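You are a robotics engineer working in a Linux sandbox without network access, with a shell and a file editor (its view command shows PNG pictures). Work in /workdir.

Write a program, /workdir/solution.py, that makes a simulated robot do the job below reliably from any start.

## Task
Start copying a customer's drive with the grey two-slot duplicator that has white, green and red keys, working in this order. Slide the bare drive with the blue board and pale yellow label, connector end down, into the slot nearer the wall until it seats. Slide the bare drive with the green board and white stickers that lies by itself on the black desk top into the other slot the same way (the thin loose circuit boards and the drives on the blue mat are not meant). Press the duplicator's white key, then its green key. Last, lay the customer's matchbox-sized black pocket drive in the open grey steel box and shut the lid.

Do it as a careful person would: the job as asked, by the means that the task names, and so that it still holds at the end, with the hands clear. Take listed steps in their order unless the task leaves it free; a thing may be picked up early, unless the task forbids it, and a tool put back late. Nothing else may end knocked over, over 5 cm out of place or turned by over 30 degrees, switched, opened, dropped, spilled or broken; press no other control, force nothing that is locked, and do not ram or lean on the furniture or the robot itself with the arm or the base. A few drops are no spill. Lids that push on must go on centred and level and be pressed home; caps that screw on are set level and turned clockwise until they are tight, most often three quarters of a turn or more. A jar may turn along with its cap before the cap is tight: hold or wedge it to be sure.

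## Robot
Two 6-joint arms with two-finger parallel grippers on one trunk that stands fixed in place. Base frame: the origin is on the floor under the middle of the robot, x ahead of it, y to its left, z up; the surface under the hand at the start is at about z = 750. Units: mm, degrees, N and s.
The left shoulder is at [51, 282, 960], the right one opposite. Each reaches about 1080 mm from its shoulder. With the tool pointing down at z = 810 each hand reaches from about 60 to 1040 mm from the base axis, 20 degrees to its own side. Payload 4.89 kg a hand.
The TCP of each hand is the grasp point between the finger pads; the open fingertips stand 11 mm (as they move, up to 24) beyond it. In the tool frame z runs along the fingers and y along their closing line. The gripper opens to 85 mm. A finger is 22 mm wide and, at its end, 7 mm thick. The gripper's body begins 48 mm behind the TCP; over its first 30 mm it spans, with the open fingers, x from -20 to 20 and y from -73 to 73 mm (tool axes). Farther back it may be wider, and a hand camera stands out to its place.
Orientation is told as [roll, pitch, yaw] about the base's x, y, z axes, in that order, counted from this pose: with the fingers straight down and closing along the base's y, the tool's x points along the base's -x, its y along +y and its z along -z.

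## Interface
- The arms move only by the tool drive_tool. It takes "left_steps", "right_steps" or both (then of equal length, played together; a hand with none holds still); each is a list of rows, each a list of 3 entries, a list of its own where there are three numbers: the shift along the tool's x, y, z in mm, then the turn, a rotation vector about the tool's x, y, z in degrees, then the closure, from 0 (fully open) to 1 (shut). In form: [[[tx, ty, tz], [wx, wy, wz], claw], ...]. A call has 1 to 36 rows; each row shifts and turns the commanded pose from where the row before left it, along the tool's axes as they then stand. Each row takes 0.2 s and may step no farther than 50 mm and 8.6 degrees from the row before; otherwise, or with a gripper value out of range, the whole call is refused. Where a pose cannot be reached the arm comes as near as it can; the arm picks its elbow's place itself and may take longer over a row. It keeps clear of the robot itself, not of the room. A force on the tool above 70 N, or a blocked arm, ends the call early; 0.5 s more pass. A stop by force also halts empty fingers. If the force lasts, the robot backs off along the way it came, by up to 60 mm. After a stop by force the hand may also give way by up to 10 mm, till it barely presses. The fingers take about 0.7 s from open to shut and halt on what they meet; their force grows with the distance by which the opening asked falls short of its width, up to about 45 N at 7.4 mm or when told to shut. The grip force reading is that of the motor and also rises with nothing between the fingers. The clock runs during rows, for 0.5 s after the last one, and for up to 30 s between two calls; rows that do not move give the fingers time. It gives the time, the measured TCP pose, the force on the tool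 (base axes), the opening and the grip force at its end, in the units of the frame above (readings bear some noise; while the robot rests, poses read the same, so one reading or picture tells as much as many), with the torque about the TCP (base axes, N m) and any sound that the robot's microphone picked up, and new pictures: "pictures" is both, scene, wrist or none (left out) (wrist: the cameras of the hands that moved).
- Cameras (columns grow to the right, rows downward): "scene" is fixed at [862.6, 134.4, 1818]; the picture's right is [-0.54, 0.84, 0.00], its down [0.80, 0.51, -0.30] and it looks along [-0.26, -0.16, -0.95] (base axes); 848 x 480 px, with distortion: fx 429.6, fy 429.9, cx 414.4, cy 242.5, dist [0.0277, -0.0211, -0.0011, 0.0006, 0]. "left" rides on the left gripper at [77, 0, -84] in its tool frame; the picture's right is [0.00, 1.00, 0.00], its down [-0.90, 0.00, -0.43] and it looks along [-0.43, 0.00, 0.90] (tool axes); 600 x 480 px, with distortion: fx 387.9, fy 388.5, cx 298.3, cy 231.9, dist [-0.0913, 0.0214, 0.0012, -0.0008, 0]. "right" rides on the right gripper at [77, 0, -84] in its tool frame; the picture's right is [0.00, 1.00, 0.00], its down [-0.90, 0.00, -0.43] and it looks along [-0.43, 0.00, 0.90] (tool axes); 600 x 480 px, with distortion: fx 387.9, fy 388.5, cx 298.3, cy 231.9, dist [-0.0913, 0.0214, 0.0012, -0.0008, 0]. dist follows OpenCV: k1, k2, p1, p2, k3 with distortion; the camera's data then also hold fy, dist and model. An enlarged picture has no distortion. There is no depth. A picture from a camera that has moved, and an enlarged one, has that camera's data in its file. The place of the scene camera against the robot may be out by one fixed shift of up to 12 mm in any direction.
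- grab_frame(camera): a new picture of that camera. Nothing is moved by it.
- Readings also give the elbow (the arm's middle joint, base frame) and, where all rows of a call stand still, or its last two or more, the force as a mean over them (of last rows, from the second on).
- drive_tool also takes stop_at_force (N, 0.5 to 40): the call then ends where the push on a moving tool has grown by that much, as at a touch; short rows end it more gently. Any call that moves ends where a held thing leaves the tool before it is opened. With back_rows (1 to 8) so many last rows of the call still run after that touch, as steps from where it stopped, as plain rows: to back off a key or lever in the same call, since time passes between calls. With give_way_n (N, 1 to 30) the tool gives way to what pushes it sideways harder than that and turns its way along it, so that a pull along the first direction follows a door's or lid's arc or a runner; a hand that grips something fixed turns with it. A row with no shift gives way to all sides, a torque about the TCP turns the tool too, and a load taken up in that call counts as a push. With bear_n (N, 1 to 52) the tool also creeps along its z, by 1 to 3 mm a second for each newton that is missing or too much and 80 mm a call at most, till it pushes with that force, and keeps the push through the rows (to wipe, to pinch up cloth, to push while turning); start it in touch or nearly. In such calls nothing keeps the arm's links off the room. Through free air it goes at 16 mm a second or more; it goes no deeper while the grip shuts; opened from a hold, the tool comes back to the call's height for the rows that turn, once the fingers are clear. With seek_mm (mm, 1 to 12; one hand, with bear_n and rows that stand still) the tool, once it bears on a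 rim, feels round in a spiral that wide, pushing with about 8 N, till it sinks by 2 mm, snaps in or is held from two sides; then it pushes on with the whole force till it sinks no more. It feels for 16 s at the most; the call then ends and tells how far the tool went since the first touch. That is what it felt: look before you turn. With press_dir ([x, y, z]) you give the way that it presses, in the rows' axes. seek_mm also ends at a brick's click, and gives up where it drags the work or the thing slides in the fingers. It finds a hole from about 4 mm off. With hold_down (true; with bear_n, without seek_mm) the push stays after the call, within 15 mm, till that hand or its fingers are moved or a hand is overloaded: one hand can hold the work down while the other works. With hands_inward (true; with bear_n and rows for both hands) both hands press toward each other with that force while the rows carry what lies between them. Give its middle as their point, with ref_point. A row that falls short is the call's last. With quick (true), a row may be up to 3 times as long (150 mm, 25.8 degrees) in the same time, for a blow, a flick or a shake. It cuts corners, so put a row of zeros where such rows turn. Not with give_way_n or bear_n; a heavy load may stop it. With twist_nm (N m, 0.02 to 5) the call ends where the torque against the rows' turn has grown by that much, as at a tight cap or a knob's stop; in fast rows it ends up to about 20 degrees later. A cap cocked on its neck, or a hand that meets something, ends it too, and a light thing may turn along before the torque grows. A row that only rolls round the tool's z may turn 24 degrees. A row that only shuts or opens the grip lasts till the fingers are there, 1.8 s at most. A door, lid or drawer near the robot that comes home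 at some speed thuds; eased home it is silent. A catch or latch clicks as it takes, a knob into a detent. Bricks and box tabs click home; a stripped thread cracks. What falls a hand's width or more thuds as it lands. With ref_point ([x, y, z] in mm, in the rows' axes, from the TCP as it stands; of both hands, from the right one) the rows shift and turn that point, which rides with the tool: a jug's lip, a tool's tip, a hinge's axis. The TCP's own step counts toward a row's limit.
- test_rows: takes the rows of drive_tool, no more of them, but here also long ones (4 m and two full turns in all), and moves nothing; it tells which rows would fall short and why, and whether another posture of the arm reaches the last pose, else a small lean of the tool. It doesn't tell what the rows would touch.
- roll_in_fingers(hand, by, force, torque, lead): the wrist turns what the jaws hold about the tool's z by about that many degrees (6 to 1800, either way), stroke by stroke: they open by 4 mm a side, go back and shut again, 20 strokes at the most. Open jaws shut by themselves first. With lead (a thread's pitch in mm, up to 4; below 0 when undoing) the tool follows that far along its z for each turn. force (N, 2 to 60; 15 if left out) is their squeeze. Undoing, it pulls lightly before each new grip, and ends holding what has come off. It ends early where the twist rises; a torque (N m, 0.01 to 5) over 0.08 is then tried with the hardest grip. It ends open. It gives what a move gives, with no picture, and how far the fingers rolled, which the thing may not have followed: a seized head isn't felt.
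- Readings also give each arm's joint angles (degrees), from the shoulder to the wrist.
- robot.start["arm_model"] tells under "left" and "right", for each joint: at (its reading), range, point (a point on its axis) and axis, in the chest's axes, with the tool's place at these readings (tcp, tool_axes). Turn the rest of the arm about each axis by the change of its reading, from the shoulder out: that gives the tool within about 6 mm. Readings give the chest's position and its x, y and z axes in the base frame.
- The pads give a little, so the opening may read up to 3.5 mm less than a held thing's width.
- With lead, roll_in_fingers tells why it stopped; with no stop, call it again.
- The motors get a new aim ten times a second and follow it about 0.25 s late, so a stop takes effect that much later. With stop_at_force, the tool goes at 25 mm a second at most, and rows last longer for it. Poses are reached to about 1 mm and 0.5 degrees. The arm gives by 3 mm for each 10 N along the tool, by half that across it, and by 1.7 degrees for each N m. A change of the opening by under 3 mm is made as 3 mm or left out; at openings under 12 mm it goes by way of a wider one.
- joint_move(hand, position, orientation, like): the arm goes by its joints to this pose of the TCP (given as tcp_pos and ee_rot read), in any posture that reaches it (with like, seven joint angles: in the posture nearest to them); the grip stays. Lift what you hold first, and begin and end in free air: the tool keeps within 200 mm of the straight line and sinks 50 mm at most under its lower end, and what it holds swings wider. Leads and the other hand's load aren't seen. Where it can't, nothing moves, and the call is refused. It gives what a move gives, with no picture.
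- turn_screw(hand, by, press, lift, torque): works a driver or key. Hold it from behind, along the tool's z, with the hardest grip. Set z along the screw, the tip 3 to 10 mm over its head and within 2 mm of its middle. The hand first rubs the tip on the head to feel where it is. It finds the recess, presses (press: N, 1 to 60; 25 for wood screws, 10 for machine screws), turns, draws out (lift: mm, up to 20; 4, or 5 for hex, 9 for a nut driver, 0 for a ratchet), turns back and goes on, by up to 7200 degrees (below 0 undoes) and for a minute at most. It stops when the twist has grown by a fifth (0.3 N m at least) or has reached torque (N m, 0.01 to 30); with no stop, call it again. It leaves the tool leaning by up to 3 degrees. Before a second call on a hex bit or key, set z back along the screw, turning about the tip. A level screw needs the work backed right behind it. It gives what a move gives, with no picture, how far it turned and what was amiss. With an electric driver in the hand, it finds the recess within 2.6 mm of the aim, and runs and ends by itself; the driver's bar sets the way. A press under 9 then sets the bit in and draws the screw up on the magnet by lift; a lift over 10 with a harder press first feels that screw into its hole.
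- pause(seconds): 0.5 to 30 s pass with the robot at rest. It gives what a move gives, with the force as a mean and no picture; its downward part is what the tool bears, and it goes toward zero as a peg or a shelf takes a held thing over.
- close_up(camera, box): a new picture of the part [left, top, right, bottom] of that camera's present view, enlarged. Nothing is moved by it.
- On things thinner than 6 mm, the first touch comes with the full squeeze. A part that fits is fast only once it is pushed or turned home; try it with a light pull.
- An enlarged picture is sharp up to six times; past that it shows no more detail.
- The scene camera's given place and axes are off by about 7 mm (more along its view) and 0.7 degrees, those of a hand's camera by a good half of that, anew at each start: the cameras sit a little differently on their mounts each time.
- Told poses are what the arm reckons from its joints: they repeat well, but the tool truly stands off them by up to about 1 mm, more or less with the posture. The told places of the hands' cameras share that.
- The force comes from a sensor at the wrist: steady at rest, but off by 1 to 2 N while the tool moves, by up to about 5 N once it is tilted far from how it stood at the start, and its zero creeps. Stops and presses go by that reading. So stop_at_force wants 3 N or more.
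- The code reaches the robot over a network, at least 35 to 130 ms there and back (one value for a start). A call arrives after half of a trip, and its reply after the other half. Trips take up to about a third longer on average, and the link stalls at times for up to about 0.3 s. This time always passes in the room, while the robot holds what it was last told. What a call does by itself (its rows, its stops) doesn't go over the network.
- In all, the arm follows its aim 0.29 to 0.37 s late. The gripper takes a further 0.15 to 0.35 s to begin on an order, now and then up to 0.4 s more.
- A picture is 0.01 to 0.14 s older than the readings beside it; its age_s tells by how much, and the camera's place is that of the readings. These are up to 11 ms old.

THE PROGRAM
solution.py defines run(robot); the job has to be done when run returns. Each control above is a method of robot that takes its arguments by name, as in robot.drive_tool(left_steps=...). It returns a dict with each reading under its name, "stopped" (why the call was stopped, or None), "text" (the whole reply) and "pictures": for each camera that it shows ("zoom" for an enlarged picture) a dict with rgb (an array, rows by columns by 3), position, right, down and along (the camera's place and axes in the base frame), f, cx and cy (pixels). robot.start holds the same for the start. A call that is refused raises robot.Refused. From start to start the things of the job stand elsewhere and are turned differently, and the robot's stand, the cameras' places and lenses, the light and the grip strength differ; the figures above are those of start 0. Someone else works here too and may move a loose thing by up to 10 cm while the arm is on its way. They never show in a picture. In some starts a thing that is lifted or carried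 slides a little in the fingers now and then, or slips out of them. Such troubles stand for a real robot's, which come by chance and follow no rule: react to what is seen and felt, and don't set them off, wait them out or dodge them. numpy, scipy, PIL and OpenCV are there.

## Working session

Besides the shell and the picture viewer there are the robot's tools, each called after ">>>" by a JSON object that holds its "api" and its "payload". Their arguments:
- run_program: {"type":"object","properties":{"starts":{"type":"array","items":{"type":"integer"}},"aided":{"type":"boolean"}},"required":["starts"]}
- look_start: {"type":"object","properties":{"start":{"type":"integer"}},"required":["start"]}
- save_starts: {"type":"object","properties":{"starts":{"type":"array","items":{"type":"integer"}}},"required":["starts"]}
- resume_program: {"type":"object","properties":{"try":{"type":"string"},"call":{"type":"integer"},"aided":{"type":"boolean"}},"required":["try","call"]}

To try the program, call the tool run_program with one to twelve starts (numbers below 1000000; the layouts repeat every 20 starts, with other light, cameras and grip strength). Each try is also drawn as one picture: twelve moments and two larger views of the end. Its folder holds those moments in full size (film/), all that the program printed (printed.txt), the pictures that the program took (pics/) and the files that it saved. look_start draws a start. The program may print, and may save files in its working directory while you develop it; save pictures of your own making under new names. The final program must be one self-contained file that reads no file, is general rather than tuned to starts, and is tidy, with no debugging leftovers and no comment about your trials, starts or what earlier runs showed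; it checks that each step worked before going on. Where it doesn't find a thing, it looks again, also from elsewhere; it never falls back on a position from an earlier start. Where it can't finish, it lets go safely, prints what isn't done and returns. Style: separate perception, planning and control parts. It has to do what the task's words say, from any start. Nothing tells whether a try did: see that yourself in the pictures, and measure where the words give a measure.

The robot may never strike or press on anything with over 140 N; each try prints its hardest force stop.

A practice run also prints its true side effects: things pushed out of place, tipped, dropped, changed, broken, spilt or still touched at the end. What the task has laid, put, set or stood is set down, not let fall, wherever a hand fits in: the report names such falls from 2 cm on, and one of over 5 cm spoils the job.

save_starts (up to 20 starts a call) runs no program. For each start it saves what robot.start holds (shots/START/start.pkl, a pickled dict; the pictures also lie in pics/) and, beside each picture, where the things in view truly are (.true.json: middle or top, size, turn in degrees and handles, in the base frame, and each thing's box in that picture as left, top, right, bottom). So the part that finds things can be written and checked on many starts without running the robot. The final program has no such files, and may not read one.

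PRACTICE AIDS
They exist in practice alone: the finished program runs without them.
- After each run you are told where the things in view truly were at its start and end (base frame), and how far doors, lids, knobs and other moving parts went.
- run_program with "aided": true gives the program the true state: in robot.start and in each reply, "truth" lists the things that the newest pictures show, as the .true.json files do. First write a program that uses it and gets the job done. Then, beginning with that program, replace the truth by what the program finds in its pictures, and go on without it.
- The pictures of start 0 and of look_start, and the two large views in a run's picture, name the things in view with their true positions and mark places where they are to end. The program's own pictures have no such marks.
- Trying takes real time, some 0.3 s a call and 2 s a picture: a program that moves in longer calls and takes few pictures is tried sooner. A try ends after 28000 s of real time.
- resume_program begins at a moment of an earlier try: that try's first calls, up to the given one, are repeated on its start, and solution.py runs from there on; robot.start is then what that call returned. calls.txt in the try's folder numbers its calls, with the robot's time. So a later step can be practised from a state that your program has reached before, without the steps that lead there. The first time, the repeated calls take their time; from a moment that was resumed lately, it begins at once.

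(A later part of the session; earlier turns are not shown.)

>>> {"api": "run_program", "payload": {"starts": [800,801,803,804,808,810,812,815], "aided": true}}

```text
start 800: the program ran to its end; ended at 540 s after 655 calls; force stops 0; side effects: none; picture: runs/053_start800/film.png
truly, at the start (base frame, mm): old customer drive middle [850.0, 50.0, 755.0], turned 90.0 degrees; duplicator's source bay top [1048.0, 50.0, 772.0], turned -90.0 degrees; new blank drive middle [690.0, 90.0, 755.0], turned 90.0 degrees; duplicator's target bay top [1014.0, 50.0, 772.0], turned -90.0 degrees; duplicator power key middle [985.0, 94.0, 809.0], slid to -0.0 (shut 0.0, open 2.0); duplicator clone key middle [985.0, 50.0, 809.0], slid to -0.0 (shut 0.0, open 2.0); small pocket drive middle [854.0, -140.0, 755.0], turned -90.0 degrees; steel drive box top [420.0, -107.0, 753.0], turned 176.0 degrees; steel box lid middle [414.0, -195.0, 854.0], turned to 110.0 degrees (shut 0.0, open 110.0); kitchen scale middle [625.0, -355.0, 759.0], turned -97.0 degrees; kitchen scale tare button middle [533.0, -399.0, 769.0], slid to -0.0 (shut 0.0, open 2.0); box lock screw middle [408.0, -208.0, 898.0], turned to -0.0 degrees (shut 0.0, open 90.0); rubber stamp middle [810.0, -415.0, 788.0], turned -85.0 degrees; white screw pot middle [750.0, -235.0, 770.0], turned -90.0 degrees; black adapter plug middle [545.0, 244.0, 754.0], turned -160.0 degrees; spare screw middle [760.0, -228.0, 755.0], turned -89.0 degrees
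truly, at the end (base frame, mm): old customer drive middle [1049.0, 51.0, 822.0], turned -90.0 degrees; duplicator's source bay top [1048.0, 50.0, 772.0], turned -90.0 degrees; new blank drive middle [1013.0, 49.0, 822.0], turned -90.0 degrees; duplicator's target bay top [1014.0, 50.0, 772.0], turned -90.0 degrees; duplicator power key middle [985.0, 94.0, 809.0], slid to -0.0 (shut 0.0, open 2.0); duplicator clone key middle [985.0, 50.0, 809.0], slid to -0.0 (shut 0.0, open 2.0); small pocket drive middle [854.0, -140.0, 755.0], turned -90.0 degrees; steel drive box top [420.0, -107.0, 753.0], turned 176.0 degrees; steel box lid middle [414.0, -195.0, 854.0], turned to 110.0 degrees (shut 0.0, open 110.0); duplicator erase key middle [985.0, 6.0, 809.0], slid to -0.0 (shut 0.0, open 2.0); drive duplicator middle [1020.0, 50.0, 779.0], turned -90.0 degrees; stray screw middle [960.0, -55.0, 752.0], turned -15.0 degrees; loose blue drive board middle [935.0, 182.0, 751.0], turned -114.0 degrees; loose green drive board middle [1025.0, -95.0, 751.0], turned -22.0 degrees; amber tape roll middle [825.0, 190.0, 759.0], turned -90.0 degrees; spray bottle middle [1040.0, 258.0, 885.0], turned -10.0 degrees
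truly, parts that move: duplicator power key slides from 0 (shut) to 2 (open) mm: -0 at the start, -0 to -0 on the way, -0 at the end; duplicator clone key slides from 0 (shut) to 2 (open) mm: -0 at the start, -0 to -0 on the way, -0 at the end; steel box lid turns from 0 (shut) to 110 (open) degrees: 110 at the start, 110 to 110 on the way, 110 at the end; kitchen scale tare button slides from 0 (shut) to 2 (open) mm: -0 at the start, -0 to -0 on the way, -0 at the end; box lock screw turns from 0 (shut) to 90 (open) degrees: -0 at the start, -0 to -0 on the way, -0 at the end; mouse main button slides from 0 (shut) to 1 (open) mm: -0 at the start, -0 to -0 on the way, -0 at the end; mouse menu button slides from 0 (shut) to 1 (open) mm: -0 at the start, -0 to -0 on the way, -0 at the end; keyboard right arrow key slides from 0 (shut) to 3 (open) mm: -0 at the start, -0 to -0 on the way, -0 at the end
monkey green drive fetch_drive 0.61
Setback while trying to green: the green drive slipped out of the fingers
Setback while trying to green: the left hand has no way to its goal
Setback while trying to green: the left hand has no way to its goal
left [] STANDBY

start 801: the program ran to its end; ended at 194 s after 97 calls; force stops 0; side effects: none; picture: runs/053_start801/film.png
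truly, at the start (base frame, mm): old customer drive middle [850.0, 50.0, 755.0], turned 90.0 degrees; duplicator's source bay top [1048.0, 50.0, 772.0], turned -90.0 degrees; new blank drive middle [690.0, 90.0, 755.0], turned 90.0 degrees; duplicator's target bay top [1014.0, 50.0, 772.0], turned -90.0 degrees; duplicator power key middle [985.0, 94.0, 809.0], slid to -0.0 (shut 0.0, open 2.0); duplicator clone key middle [985.0, 50.0, 809.0], slid to -0.0 (shut 0.0, open 2.0); small pocket drive middle [854.0, -140.0, 755.0], turned -90.0 degrees; steel drive box top [386.0, -103.0, 753.0], turned -50.0 degrees; steel box lid middle [453.0, -45.0, 854.0], turned to 110.0 degrees (shut 0.0, open 110.0); box lock screw middle [466.0, -40.0, 898.0], turned to -0.0 degrees (shut 0.0, open 90.0); black adapter plug middle [545.0, 244.0, 754.0], turned -160.0 degrees; marker pen middle [525.0, 90.0, 759.0], turned -84.0 degrees; black rubber bumper middle [620.0, 180.0, 753.0], turned -60.0 degrees; black rubber bumper middle [632.0, 158.0, 753.0], turned 10.0 degrees; kitchen scale middle [625.0, -355.0, 759.0], turned -97.0 degrees; kitchen scale tare button middle [533.0, -399.0, 769.0], slid to -0.0 (shut 0.0, open 2.0)
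truly, at the end (base frame, mm): old customer drive middle [1047.0, 50.0, 822.0], turned -90.0 degrees; duplicator's source bay top [1048.0, 50.0, 772.0], turned -90.0 degrees; new blank drive middle [690.0, 90.0, 755.0], turned 90.0 degrees; duplicator's target bay top [1014.0, 50.0, 772.0], turned -90.0 degrees; duplicator power key middle [985.0, 94.0, 809.0], slid to -0.0 (shut 0.0, open 2.0); duplicator clone key middle [985.0, 50.0, 809.0], slid to -0.0 (shut 0.0, open 2.0); small pocket drive middle [854.0, -140.0, 755.0], turned -90.0 degrees; steel drive box top [386.0, -103.0, 753.0], turned -50.0 degrees; steel box lid middle [453.0, -45.0, 854.0], turned to 110.0 degrees (shut 0.0, open 110.0); duplicator erase key middle [985.0, 6.0, 809.0], slid to -0.0 (shut 0.0, open 2.0); drive duplicator middle [1020.0, 50.0, 779.0], turned -90.0 degrees; stray screw middle [960.0, -55.0, 752.0], turned -15.0 degrees; loose blue drive board middle [935.0, 182.0, 751.0], turned -114.0 degrees; loose green drive board middle [1025.0, -95.0, 751.0], turned -22.0 degrees; amber tape roll middle [825.0, 190.0, 759.0], turned -90.0 degrees; spray bottle middle [1040.0, 258.0, 885.0], turned -10.0 degrees
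truly, parts that move: duplicator power key slides from 0 (shut) to 2 (open) mm: -0 at the start, -0 to -0 on the way, -0 at the end; duplicator clone key slides from 0 (shut) to 2 (open) mm: -0 at the start, -0 to -0 on the way, -0 at the end; steel box lid turns from 0 (shut) to 110 (open) degrees: 110 at the start, 110 to 110 on the way, 110 at the end; box lock screw turns from 0 (shut) to 90 (open) degrees: -0 at the start, -0 to -0 on the way, -0 at the end; kitchen scale tare button slides from 0 (shut) to 2 (open) mm: -0 at the start, -0 to -0 on the way, -0 at the end; mouse menu button slides from 0 (shut) to 1 (open) mm: -0 at the start, -0 to -0 on the way, -0 at the end; mouse main button slides from 0 (shut) to 1 (open) mm: -0 at the start, -0 to -0 on the way, -0 at the end; keyboard right arrow key slides from 0 (shut) to 3 (open) mm: -0 at the start, -0 to -0 on the way, -0 at the end
monkey blue drive fetch_drive 0.54
Setback while trying to blue: the blue drive slipped out of the fingers
left [] STANDBY

start 803: the program ran to its end; ended at 335 s after 176 calls; force stops 0; side effects: none; picture: runs/053_start803/film.png
truly, at the start (base frame, mm): old customer drive middle [850.0, 50.0, 755.0], turned 90.0 degrees; duplicator's source bay top [1048.0, 50.0, 772.0], turned -90.0 degrees; new blank drive middle [690.0, 90.0, 755.0], turned 90.0 degrees; duplicator's target bay top [1014.0, 50.0, 772.0], turned -90.0 degrees; duplicator power key middle [985.0, 94.0, 809.0], slid to -0.0 (shut 0.0, open 2.0); duplicator clone key middle [985.0, 50.0, 809.0], slid to -0.0 (shut 0.0, open 2.0); small pocket drive middle [854.0, -140.0, 755.0], turned -90.0 degrees; steel drive box top [355.0, -33.0, 753.0], turned -78.0 degrees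; steel box lid middle [441.0, -14.0, 854.0], turned to 110.0 degrees (shut 0.0, open 110.0); box lock screw middle [455.0, -16.0, 898.0], turned to -0.0 degrees (shut 0.0, open 90.0); folded blue wiping cloth middle [590.0, -135.0, 753.0], its own corners [[503.0, -71.0, 751.0], [503.0, -78.0, 753.0], [507.0, -76.0, 754.0], [511.0, -73.0, 756.0]], 27% lying open; kitchen scale middle [625.0, -355.0, 759.0], turned -97.0 degrees; black adapter plug middle [545.0, 244.0, 754.0], turned -160.0 degrees; kitchen scale tare button middle [533.0, -399.0, 769.0], slid to -0.0 (shut 0.0, open 2.0); white screw pot middle [750.0, -235.0, 770.0], turned -90.0 degrees; marker pen middle [525.0, 90.0, 759.0], turned -84.0 degrees
truly, at the end (base frame, mm): old customer drive middle [1048.0, 50.0, 822.0], turned -90.0 degrees; duplicator's source bay top [1048.0, 50.0, 772.0], turned -90.0 degrees; new blank drive middle [1014.0, 49.0, 822.0], turned -89.0 degrees; duplicator's target bay top [1014.0, 50.0, 772.0], turned -90.0 degrees; duplicator power key middle [985.0, 94.0, 809.0], slid to -0.0 (shut 0.0, open 2.0); duplicator clone key middle [985.0, 50.0, 809.0], slid to -0.0 (shut 0.0, open 2.0); small pocket drive middle [854.0, -140.0, 755.0], turned -90.0 degrees; steel drive box top [355.0, -33.0, 753.0], turned -78.0 degrees; steel box lid middle [441.0, -14.0, 854.0], turned to 110.0 degrees (shut 0.0, open 110.0); duplicator erase key middle [985.0, 6.0, 809.0], slid to -0.0 (shut 0.0, open 2.0); drive duplicator middle [1020.0, 50.0, 779.0], turned -90.0 degrees; stray screw middle [960.0, -55.0, 752.0], turned -15.0 degrees; loose blue drive board middle [935.0, 182.0, 751.0], turned -114.0 degrees; loose green drive board middle [1025.0, -95.0, 751.0], turned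 -22.0 degrees; amber tape roll middle [825.0, 190.0, 759.0], turned -90.0 degrees; spray bottle middle [1040.0, 258.0, 885.0], turned -10.0 degrees
truly, parts that move: duplicator power key slides from 0 (shut) to 2 (open) mm: -0 at the start, -0 to -0 on the way, -0 at the end; duplicator clone key slides from 0 (shut) to 2 (open) mm: -0 at the start, -0 to -0 on the way, -0 at the end; steel box lid turns from 0 (shut) to 110 (open) degrees: 110 at the start, 110 to 110 on the way, 110 at the end; box lock screw turns from 0 (shut) to 90 (open) degrees: -0 at the start, -0 to -0 on the way, -0 at the end; kitchen scale tare button slides from 0 (shut) to 2 (open) mm: -0 at the start, -0 to -0 on the way, -0 at the end; mouse main button slides from 0 (shut) to 1 (open) mm: -0 at the start, -0 to -0 on the way, -0 at the end; mouse menu button slides from 0 (shut) to 1 (open) mm: -0 at the start, -0 to -0 on the way, -0 at the end; keyboard right arrow key slides from 0 (shut) to 3 (open) mm: -0 at the start, -0 to -0 on the way, -0 at the end
monkey green drive fetch_drive 0.67
Setback while trying to green: the green drive slipped out of the fingers
Setback while trying to green: the green drive slipped out of the fingers
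left [] STANDBY

start 804: the program ran to its end; ended at 359 s after 210 calls; force stops 0; side effects: none; picture: runs/053_start804/film.png
truly, at the start (base frame, mm): old customer drive middle [850.0, 50.0, 755.0], turned 90.0 degrees; duplicator's source bay top [1048.0, 50.0, 772.0], turned -90.0 degrees; new blank drive middle [690.0, 90.0, 755.0], turned 90.0 degrees; duplicator's target bay top [1014.0, 50.0, 772.0], turned -90.0 degrees; duplicator power key middle [985.0, 94.0, 809.0], slid to -0.0 (shut 0.0, open 2.0); duplicator clone key middle [985.0, 50.0, 809.0], slid to -0.0 (shut 0.0, open 2.0); small pocket drive middle [854.0, -140.0, 755.0], turned -90.0 degrees; steel drive box top [365.0, -128.0, 753.0], turned -113.0 degrees; steel box lid middle [447.0, -162.0, 854.0], turned to 110.0 degrees (shut 0.0, open 110.0); box lock screw middle [457.0, -171.0, 898.0], turned to -0.0 degrees (shut 0.0, open 90.0); marker pen middle [525.0, 90.0, 759.0], turned -84.0 degrees; black adapter plug middle [545.0, 244.0, 754.0], turned -160.0 degrees; black rubber bumper middle [620.0, 180.0, 753.0], turned -60.0 degrees; black rubber bumper middle [632.0, 158.0, 753.0], turned 10.0 degrees; kitchen scale tare button middle [533.0, -399.0, 769.0], slid to -0.0 (shut 0.0, open 2.0); free grey cable end middle [677.0, 245.0, 753.0], turned 172.0 degrees
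truly, at the end (base frame, mm): old customer drive middle [1047.0, 50.0, 822.0], turned -90.0 degrees; duplicator's source bay top [1048.0, 50.0, 772.0], turned -90.0 degrees; new blank drive middle [1014.0, 49.0, 822.0], turned -89.0 degrees; duplicator's target bay top [1014.0, 50.0, 772.0], turned -90.0 degrees; duplicator power key middle [985.0, 94.0, 809.0], slid to -0.0 (shut 0.0, open 2.0); duplicator clone key middle [985.0, 50.0, 809.0], slid to -0.0 (shut 0.0, open 2.0); small pocket drive middle [854.0, -140.0, 755.0], turned -90.0 degrees; steel drive box top [365.0, -128.0, 753.0], turned -113.0 degrees; steel box lid middle [447.0, -162.0, 854.0], turned to 110.0 degrees (shut 0.0, open 110.0); duplicator erase key middle [985.0, 6.0, 809.0], slid to -0.0 (shut 0.0, open 2.0); drive duplicator middle [1020.0, 50.0, 779.0], turned -90.0 degrees; stray screw middle [960.0, -55.0, 752.0], turned -15.0 degrees; loose blue drive board middle [935.0, 182.0, 751.0], turned -114.0 degrees; loose green drive board middle [1025.0, -95.0, 751.0], turned -22.0 degrees; amber tape roll middle [825.0, 190.0, 759.0], turned -90.0 degrees; spray bottle middle [1040.0, 258.0, 885.0], turned -10.0 degrees
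truly, parts that move: duplicator power key slides from 0 (shut) to 2 (open) mm: -0 at the start, -0 to -0 on the way, -0 at the end; duplicator clone key slides from 0 (shut) to 2 (open) mm: -0 at the start, -0 to -0 on the way, -0 at the end; steel box lid turns from 0 (shut) to 110 (open) degrees: 110 at the start, 110 to 110 on the way, 110 at the end; box lock screw turns from 0 (shut) to 90 (open) degrees: -0 at the start, -0 to -0 on the way, -0 at the end; kitchen scale tare button slides from 0 (shut) to 2 (open) mm: -0 at the start, -0 to -0 on the way, -0 at the end; mouse main button slides from 0 (shut) to 1 (open) mm: -0 at the start, -0 to -0 on the way, -0 at the end; mouse menu button slides from 0 (shut) to 1 (open) mm: -0 at the start, -0 to -0 on the way, -0 at the end; keyboard right arrow key slides from 0 (shut) to 3 (open) mm: -0 at the start, -0 to -0 on the way, -0 at the end
monkey green drive fetch_drive 0.8
Setback while trying to green: the green drive slipped out of the fingers
Setback while trying to green: the green drive slipped out of the fingers
left [] STANDBY

start 808: the program ran to its end; ended at 442 s after 292 calls; force stops 0; side effects: none; picture: runs/053_start808/film.png
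truly, at the start (base frame, mm): old customer drive middle [850.0, 100.0, 755.0], turned 90.0 degrees; duplicator's source bay top [1048.0, 100.0, 772.0], turned -90.0 degrees; new blank drive middle [690.0, 140.0, 755.0], turned 90.0 degrees; duplicator's target bay top [1014.0, 100.0, 772.0], turned -90.0 degrees; duplicator power key middle [985.0, 144.0, 809.0], slid to -0.0 (shut 0.0, open 2.0); duplicator clone key middle [985.0, 100.0, 809.0], slid to -0.0 (shut 0.0, open 2.0); small pocket drive middle [854.0, -90.0, 755.0], turned -90.0 degrees; steel drive box top [365.0, -55.0, 753.0], turned -73.0 degrees; steel box lid middle [449.0, -30.0, 854.0], turned to 110.0 degrees (shut 0.0, open 110.0); box lock screw middle [463.0, -31.0, 898.0], turned to -0.0 degrees (shut 0.0, open 90.0); folded blue wiping cloth middle [590.0, -85.0, 753.0], its own corners [[503.0, -21.0, 751.0], [503.0, -28.0, 753.0], [507.0, -26.0, 754.0], [511.0, -23.0, 756.0]], 27% lying open; kitchen scale tare button middle [533.0, -349.0, 769.0], slid to -0.0 (shut 0.0, open 2.0); kitchen scale middle [625.0, -305.0, 759.0], turned -97.0 degrees; black adapter plug middle [545.0, 294.0, 754.0], turned -160.0 degrees; marker pen middle [525.0, 140.0, 759.0], turned -84.0 degrees; black rubber bumper middle [620.0, 230.0, 753.0], turned -60.0 degrees
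truly, at the end (base frame, mm): old customer drive middle [1050.0, 101.0, 822.0], turned -90.0 degrees; duplicator's source bay top [1048.0, 100.0, 772.0], turned -90.0 degrees; new blank drive middle [1014.0, 101.0, 822.0], turned -90.0 degrees; duplicator's target bay top [1014.0, 100.0, 772.0], turned -90.0 degrees; duplicator power key middle [985.0, 144.0, 809.0], slid to -0.0 (shut 0.0, open 2.0); duplicator clone key middle [985.0, 100.0, 809.0], slid to -0.0 (shut 0.0, open 2.0); small pocket drive middle [854.0, -90.0, 755.0], turned -90.0 degrees; steel drive box top [365.0, -55.0, 753.0], turned -73.0 degrees; steel box lid middle [449.0, -30.0, 854.0], turned to 110.0 degrees (shut 0.0, open 110.0); duplicator erase key middle [985.0, 56.0, 809.0], slid to -0.0 (shut 0.0, open 2.0); drive duplicator middle [1020.0, 100.0, 779.0], turned -90.0 degrees; stray screw middle [960.0, -5.0, 752.0], turned -15.0 degrees; loose blue drive board middle [935.0, 232.0, 751.0], turned -114.0 degrees; loose green drive board middle [1025.0, -45.0, 751.0], turned -22.0 degrees; amber tape roll middle [825.0, 240.0, 759.0], turned -90.0 degrees; spray bottle middle [1040.0, 308.0, 885.0], turned -10.0 degrees
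truly, parts that move: duplicator power key slides from 0 (shut) to 2 (open) mm: -0 at the start, -0 to -0 on the way, -0 at the end; duplicator clone key slides from 0 (shut) to 2 (open) mm: -0 at the start, -0 to -0 on the way, -0 at the end; steel box lid turns from 0 (shut) to 110 (open) degrees: 110 at the start, 110 to 110 on the way, 110 at the end; box lock screw turns from 0 (shut) to 90 (open) degrees: -0 at the start, -0 to -0 on the way, -0 at the end; kitchen scale tare button slides from 0 (shut) to 2 (open) mm: -0 at the start, -0 to -0 on the way, -0 at the end; mouse menu button slides from 0 (shut) to 1 (open) mm: -0 at the start, -0 to -0 on the way, -0 at the end; mouse main button slides from 0 (shut) to 1 (open) mm: -0 at the start, -0 to -0 on the way, -0 at the end; mouse wheel turns from 0 (shut) to 360 (open) degrees: 0 at the start, 0 to 0 on the way, 0 at the end
monkey green drive fetch_drive 0.37
Setback while trying to blue: the blue drive slipped out of the fingers
Setback while trying to blue: the left arm did not get through
Setback while trying to blue: the left arm did not get through
Setback while trying to green: the green drive slipped out of the fingers
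left [] STANDBY

start 810: the program ran to its end; ended at 208 s after 112 calls; force stops 0; side effects: none; picture: runs/053_start810/film.png
truly, at the start (base frame, mm): old customer drive middle [850.0, 100.0, 755.0], turned 90.0 degrees; duplicator's source bay top [1048.0, 100.0, 772.0], turned -90.0 degrees; new blank drive middle [690.0, 140.0, 755.0], turned 90.0 degrees; duplicator's target bay top [1014.0, 100.0, 772.0], turned -90.0 degrees; duplicator power key middle [985.0, 144.0, 809.0], slid to -0.0 (shut 0.0, open 2.0); duplicator clone key middle [985.0, 100.0, 809.0], slid to -0.0 (shut 0.0, open 2.0); small pocket drive middle [854.0, -90.0, 755.0], turned -90.0 degrees; steel drive box top [379.0, -79.0, 753.0], turned -129.0 degrees; steel box lid middle [448.0, -135.0, 854.0], turned to 110.0 degrees (shut 0.0, open 110.0); kitchen scale middle [625.0, -305.0, 759.0], turned -97.0 degrees; kitchen scale tare button middle [533.0, -349.0, 769.0], slid to -0.0 (shut 0.0, open 2.0); white screw pot middle [750.0, -185.0, 770.0], turned -90.0 degrees; marker pen middle [525.0, 140.0, 759.0], turned -84.0 degrees; folded blue wiping cloth middle [590.0, -85.0, 753.0], its own corners [[503.0, -21.0, 751.0], [503.0, -28.0, 753.0], [507.0, -26.0, 754.0], [511.0, -23.0, 756.0]], 27% lying open; black rubber bumper middle [620.0, 230.0, 753.0], turned -60.0 degrees; black adapter plug middle [545.0, 294.0, 754.0], turned -160.0 degrees
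truly, at the end (base frame, mm): old customer drive middle [1047.0, 100.0, 822.0], turned -90.0 degrees; duplicator's source bay top [1048.0, 100.0, 772.0], turned -90.0 degrees; new blank drive middle [1014.0, 100.0, 822.0], turned -90.0 degrees; duplicator's target bay top [1014.0, 100.0, 772.0], turned -90.0 degrees; duplicator power key middle [985.0, 144.0, 809.0], slid to -0.0 (shut 0.0, open 2.0); duplicator clone key middle [985.0, 100.0, 809.0], slid to -0.0 (shut 0.0, open 2.0); small pocket drive middle [854.0, -90.0, 755.0], turned -90.0 degrees; steel drive box top [379.0, -79.0, 753.0], turned -129.0 degrees; steel box lid middle [448.0, -135.0, 854.0], turned to 110.0 degrees (shut 0.0, open 110.0); duplicator erase key middle [985.0, 56.0, 809.0], slid to -0.0 (shut 0.0, open 2.0); drive duplicator middle [1020.0, 100.0, 779.0], turned -90.0 degrees; stray screw middle [960.0, -5.0, 752.0], turned -15.0 degrees; loose blue drive board middle [935.0, 232.0, 751.0], turned -114.0 degrees; loose green drive board middle [1025.0, -45.0, 751.0], turned -22.0 degrees; amber tape roll middle [825.0, 240.0, 759.0], turned -90.0 degrees; spray bottle trigger middle [1004.0, 314.0, 975.0], turned to -0.0 degrees (shut 0.0, open 20.0)
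truly, parts that move: duplicator power key slides from 0 (shut) to 2 (open) mm: -0 at the start, -0 to -0 on the way, -0 at the end; duplicator clone key slides from 0 (shut) to 2 (open) mm: -0 at the start, -0 to -0 on the way, -0 at the end; steel box lid turns from 0 (shut) to 110 (open) degrees: 110 at the start, 110 to 110 on the way, 110 at the end; kitchen scale tare button slides from 0 (shut) to 2 (open) mm: -0 at the start, -0 to -0 on the way, -0 at the end; mouse menu button slides from 0 (shut) to 1 (open) mm: -0 at the start, -0 to -0 on the way, -0 at the end; mouse main button slides from 0 (shut) to 1 (open) mm: -0 at the start, -0 to -0 on the way, -0 at the end; mouse wheel turns from 0 (shut) to 360 (open) degrees: 0 at the start, 0 to 0 on the way, 0 at the end; keyboard right arrow key slides from 0 (shut) to 3 (open) mm: -0 at the start, -0 to -0 on the way, -0 at the end
monkey green drive enter_slot 0.3
Setback while trying to green: the green drive slipped out of the fingers
left [] STANDBY

start 812: the program ran to its end; ended at 223 s after 139 calls; force stops 0; side effects: none; picture: runs/053_start812/film.png
truly, at the start (base frame, mm): old customer drive middle [850.0, 50.0, 755.0], turned 90.0 degrees; duplicator's source bay top [1048.0, 50.0, 772.0], turned -90.0 degrees; new blank drive middle [690.0, 90.0, 755.0], turned 90.0 degrees; duplicator's target bay top [1014.0, 50.0, 772.0], turned -90.0 degrees; duplicator power key middle [985.0, 94.0, 809.0], slid to -0.0 (shut 0.0, open 2.0); duplicator clone key middle [985.0, 50.0, 809.0], slid to -0.0 (shut 0.0, open 2.0); small pocket drive middle [854.0, -140.0, 755.0], turned -90.0 degrees; steel drive box top [379.0, -39.0, 753.0], turned -37.0 degrees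; steel box lid middle [432.0, 31.0, 854.0], turned to 110.0 degrees (shut 0.0, open 110.0); box lock screw middle [443.0, 39.0, 898.0], turned to -0.0 degrees (shut 0.0, open 90.0); black adapter plug middle [545.0, 244.0, 754.0], turned -160.0 degrees; marker pen middle [525.0, 90.0, 759.0], turned -84.0 degrees; black rubber bumper middle [620.0, 180.0, 753.0], turned -60.0 degrees; black rubber bumper middle [632.0, 158.0, 753.0], turned 10.0 degrees; kitchen scale tare button middle [533.0, -399.0, 769.0], slid to -0.0 (shut 0.0, open 2.0); kitchen scale middle [625.0, -355.0, 759.0], turned -97.0 degrees
truly, at the end (base frame, mm): old customer drive middle [1048.0, 50.0, 822.0], turned -90.0 degrees; duplicator's source bay top [1048.0, 50.0, 772.0], turned -90.0 degrees; new blank drive middle [690.0, 90.0, 755.0], turned 90.0 degrees; duplicator's target bay top [1014.0, 50.0, 772.0], turned -90.0 degrees; duplicator power key middle [985.0, 94.0, 809.0], slid to -0.0 (shut 0.0, open 2.0); duplicator clone key middle [985.0, 50.0, 809.0], slid to -0.0 (shut 0.0, open 2.0); small pocket drive middle [854.0, -140.0, 755.0], turned -90.0 degrees; steel drive box top [379.0, -39.0, 753.0], turned -37.0 degrees; steel box lid middle [432.0, 31.0, 854.0], turned to 110.0 degrees (shut 0.0, open 110.0); duplicator erase key middle [985.0, 6.0, 809.0], slid to -0.0 (shut 0.0, open 2.0); drive duplicator middle [1020.0, 50.0, 779.0], turned -90.0 degrees; stray screw middle [960.0, -55.0, 752.0], turned -15.0 degrees; loose blue drive board middle [935.0, 182.0, 751.0], turned -114.0 degrees; loose green drive board middle [1025.0, -95.0, 751.0], turned -22.0 degrees; amber tape roll middle [825.0, 190.0, 759.0], turned -90.0 degrees; spray bottle middle [1040.0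, 258.0, 885.0], turned -10.0 degrees
truly, parts that move: duplicator power key slides from 0 (shut) to 2 (open) mm: -0 at the start, -0 to -0 on the way, -0 at the end; duplicator clone key slides from 0 (shut) to 2 (open) mm: -0 at the start, -0 to -0 on the way, -0 at the end; steel box lid turns from 0 (shut) to 110 (open) degrees: 110 at the start, 110 to 110 on the way, 110 at the end; box lock screw turns from 0 (shut) to 90 (open) degrees: -0 at the start, -0 to -0 on the way, -0 at the end; kitchen scale tare button slides from 0 (shut) to 2 (open) mm: -0 at the start, -0 to -0 on the way, -0 at the end; mouse menu button slides from 0 (shut) to 1 (open) mm: -0 at the start, -0 to -0 on the way, -0 at the end; mouse main button slides from 0 (shut) to 1 (open) mm: -0 at the start, -0 to -0 on the way, -0 at the end; keyboard right arrow key slides from 0 (shut) to 3 (open) mm: -0 at the start, -0 to -0 on the way, -0 at the end
monkey blue drive fetch_drive 0.85
Setback while trying to blue: the blue drive slipped out of the fingers
left [] STANDBY

start 815: the program ran to its end; ended at 2072 s after 450 calls; force stops 0; side effects: none; picture: runs/053_start815/film.png
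truly, at the start (base frame, mm): old customer drive middle [850.0, 50.0, 755.0], turned 90.0 degrees; duplicator's source bay top [1048.0, 50.0, 772.0], turned -90.0 degrees; new blank drive middle [690.0, 90.0, 755.0], turned 90.0 degrees; duplicator's target bay top [1014.0, 50.0, 772.0], turned -90.0 degrees; duplicator power key middle [985.0, 94.0, 809.0], slid to -0.0 (shut 0.0, open 2.0); duplicator clone key middle [985.0, 50.0, 809.0], slid to -0.0 (shut 0.0, open 2.0); small pocket drive middle [854.0, -140.0, 755.0], turned -90.0 degrees; steel drive box top [422.0, -157.0, 753.0], turned -154.0 degrees; steel box lid middle [460.0, -237.0, 854.0], turned to 110.0 degrees (shut 0.0, open 110.0); box lock screw middle [462.0, -251.0, 898.0], turned to -0.0 degrees (shut 0.0, open 90.0); marker pen middle [525.0, 90.0, 759.0], turned -84.0 degrees; black adapter plug middle [545.0, 244.0, 754.0], turned -160.0 degrees; black rubber bumper middle [620.0, 180.0, 753.0], turned -60.0 degrees; black rubber bumper middle [632.0, 158.0, 753.0], turned 10.0 degrees; free grey cable end middle [677.0, 245.0, 753.0], turned 172.0 degrees; second grey cable end middle [712.0, 245.0, 753.0], turned -170.0 degrees
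truly, at the end (base frame, mm): old customer drive middle [1112.0, 32.0, 786.0], turned -80.0 degrees; duplicator's source bay top [1048.0, 50.0, 772.0], turned -90.0 degrees; new blank drive middle [690.0, 90.0, 755.0], turned 90.0 degrees; duplicator's target bay top [1014.0, 50.0, 772.0], turned -90.0 degrees; duplicator power key middle [985.0, 94.0, 809.0], slid to -0.0 (shut 0.0, open 2.0); duplicator clone key middle [985.0, 50.0, 809.0], slid to -0.0 (shut 0.0, open 2.0); small pocket drive middle [854.0, -140.0, 755.0], turned -90.0 degrees; steel drive box top [422.0, -157.0, 753.0], turned -154.0 degrees; steel box lid middle [460.0, -237.0, 854.0], turned to 110.0 degrees (shut 0.0, open 110.0); duplicator erase key middle [985.0, 6.0, 809.0], slid to -0.0 (shut 0.0, open 2.0); drive duplicator middle [1020.0, 50.0, 779.0], turned -90.0 degrees; old customer drive connector middle [1073.0, 26.0, 813.0], slid to -0.0 (shut 0.0, open 0.0); stray screw middle [960.0, -55.0, 752.0], turned -15.0 degrees; loose blue drive board middle [935.0, 182.0, 751.0], turned -114.0 degrees; loose green drive board middle [1025.0, -95.0, 751.0], turned -22.0 degrees; amber tape roll middle [825.0, 190.0, 759.0], turned -90.0 degrees
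truly, parts that move: duplicator power key slides from 0 (shut) to 2 (open) mm: -0 at the start, -0 to -0 on the way, -0 at the end; duplicator clone key slides from 0 (shut) to 2 (open) mm: -0 at the start, -0 to -0 on the way, -0 at the end; steel box lid turns from 0 (shut) to 110 (open) degrees: 110 at the start, 110 to 110 on the way, 110 at the end; box lock screw turns from 0 (shut) to 90 (open) degrees: -0 at the start, -0 to -0 on the way, -0 at the end; kitchen scale tare button slides from 0 (shut) to 2 (open) mm: -0 at the start, -0 to -0 on the way, -0 at the end; mouse main button slides from 0 (shut) to 1 (open) mm: -0 at the start, -0 to -0 on the way, -0 at the end; mouse menu button slides from 0 (shut) to 1 (open) mm: -0 at the start, -0 to -0 on the way, -0 at the end; keyboard right arrow key slides from 0 (shut) to 3 (open) mm: -0 at the start, -0 to -0 on the way, -0 at the end
monkey blue drive fetch_drive 1.0
Setback while trying to blue: the blue drive is not to be seen where it was
Setback while trying to blue: the blue drive slipped out of the fingers
Setback while trying to blue: the blue drive was not found
Setback while trying to blue: the blue drive was not found
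Setback while trying to blue: the blue drive was not found
Setback while trying to blue: the blue drive was not found
Setback while trying to blue: the blue drive was not found
Setback while trying to blue: the blue drive was not found
left ['blue'] STANDBY
```

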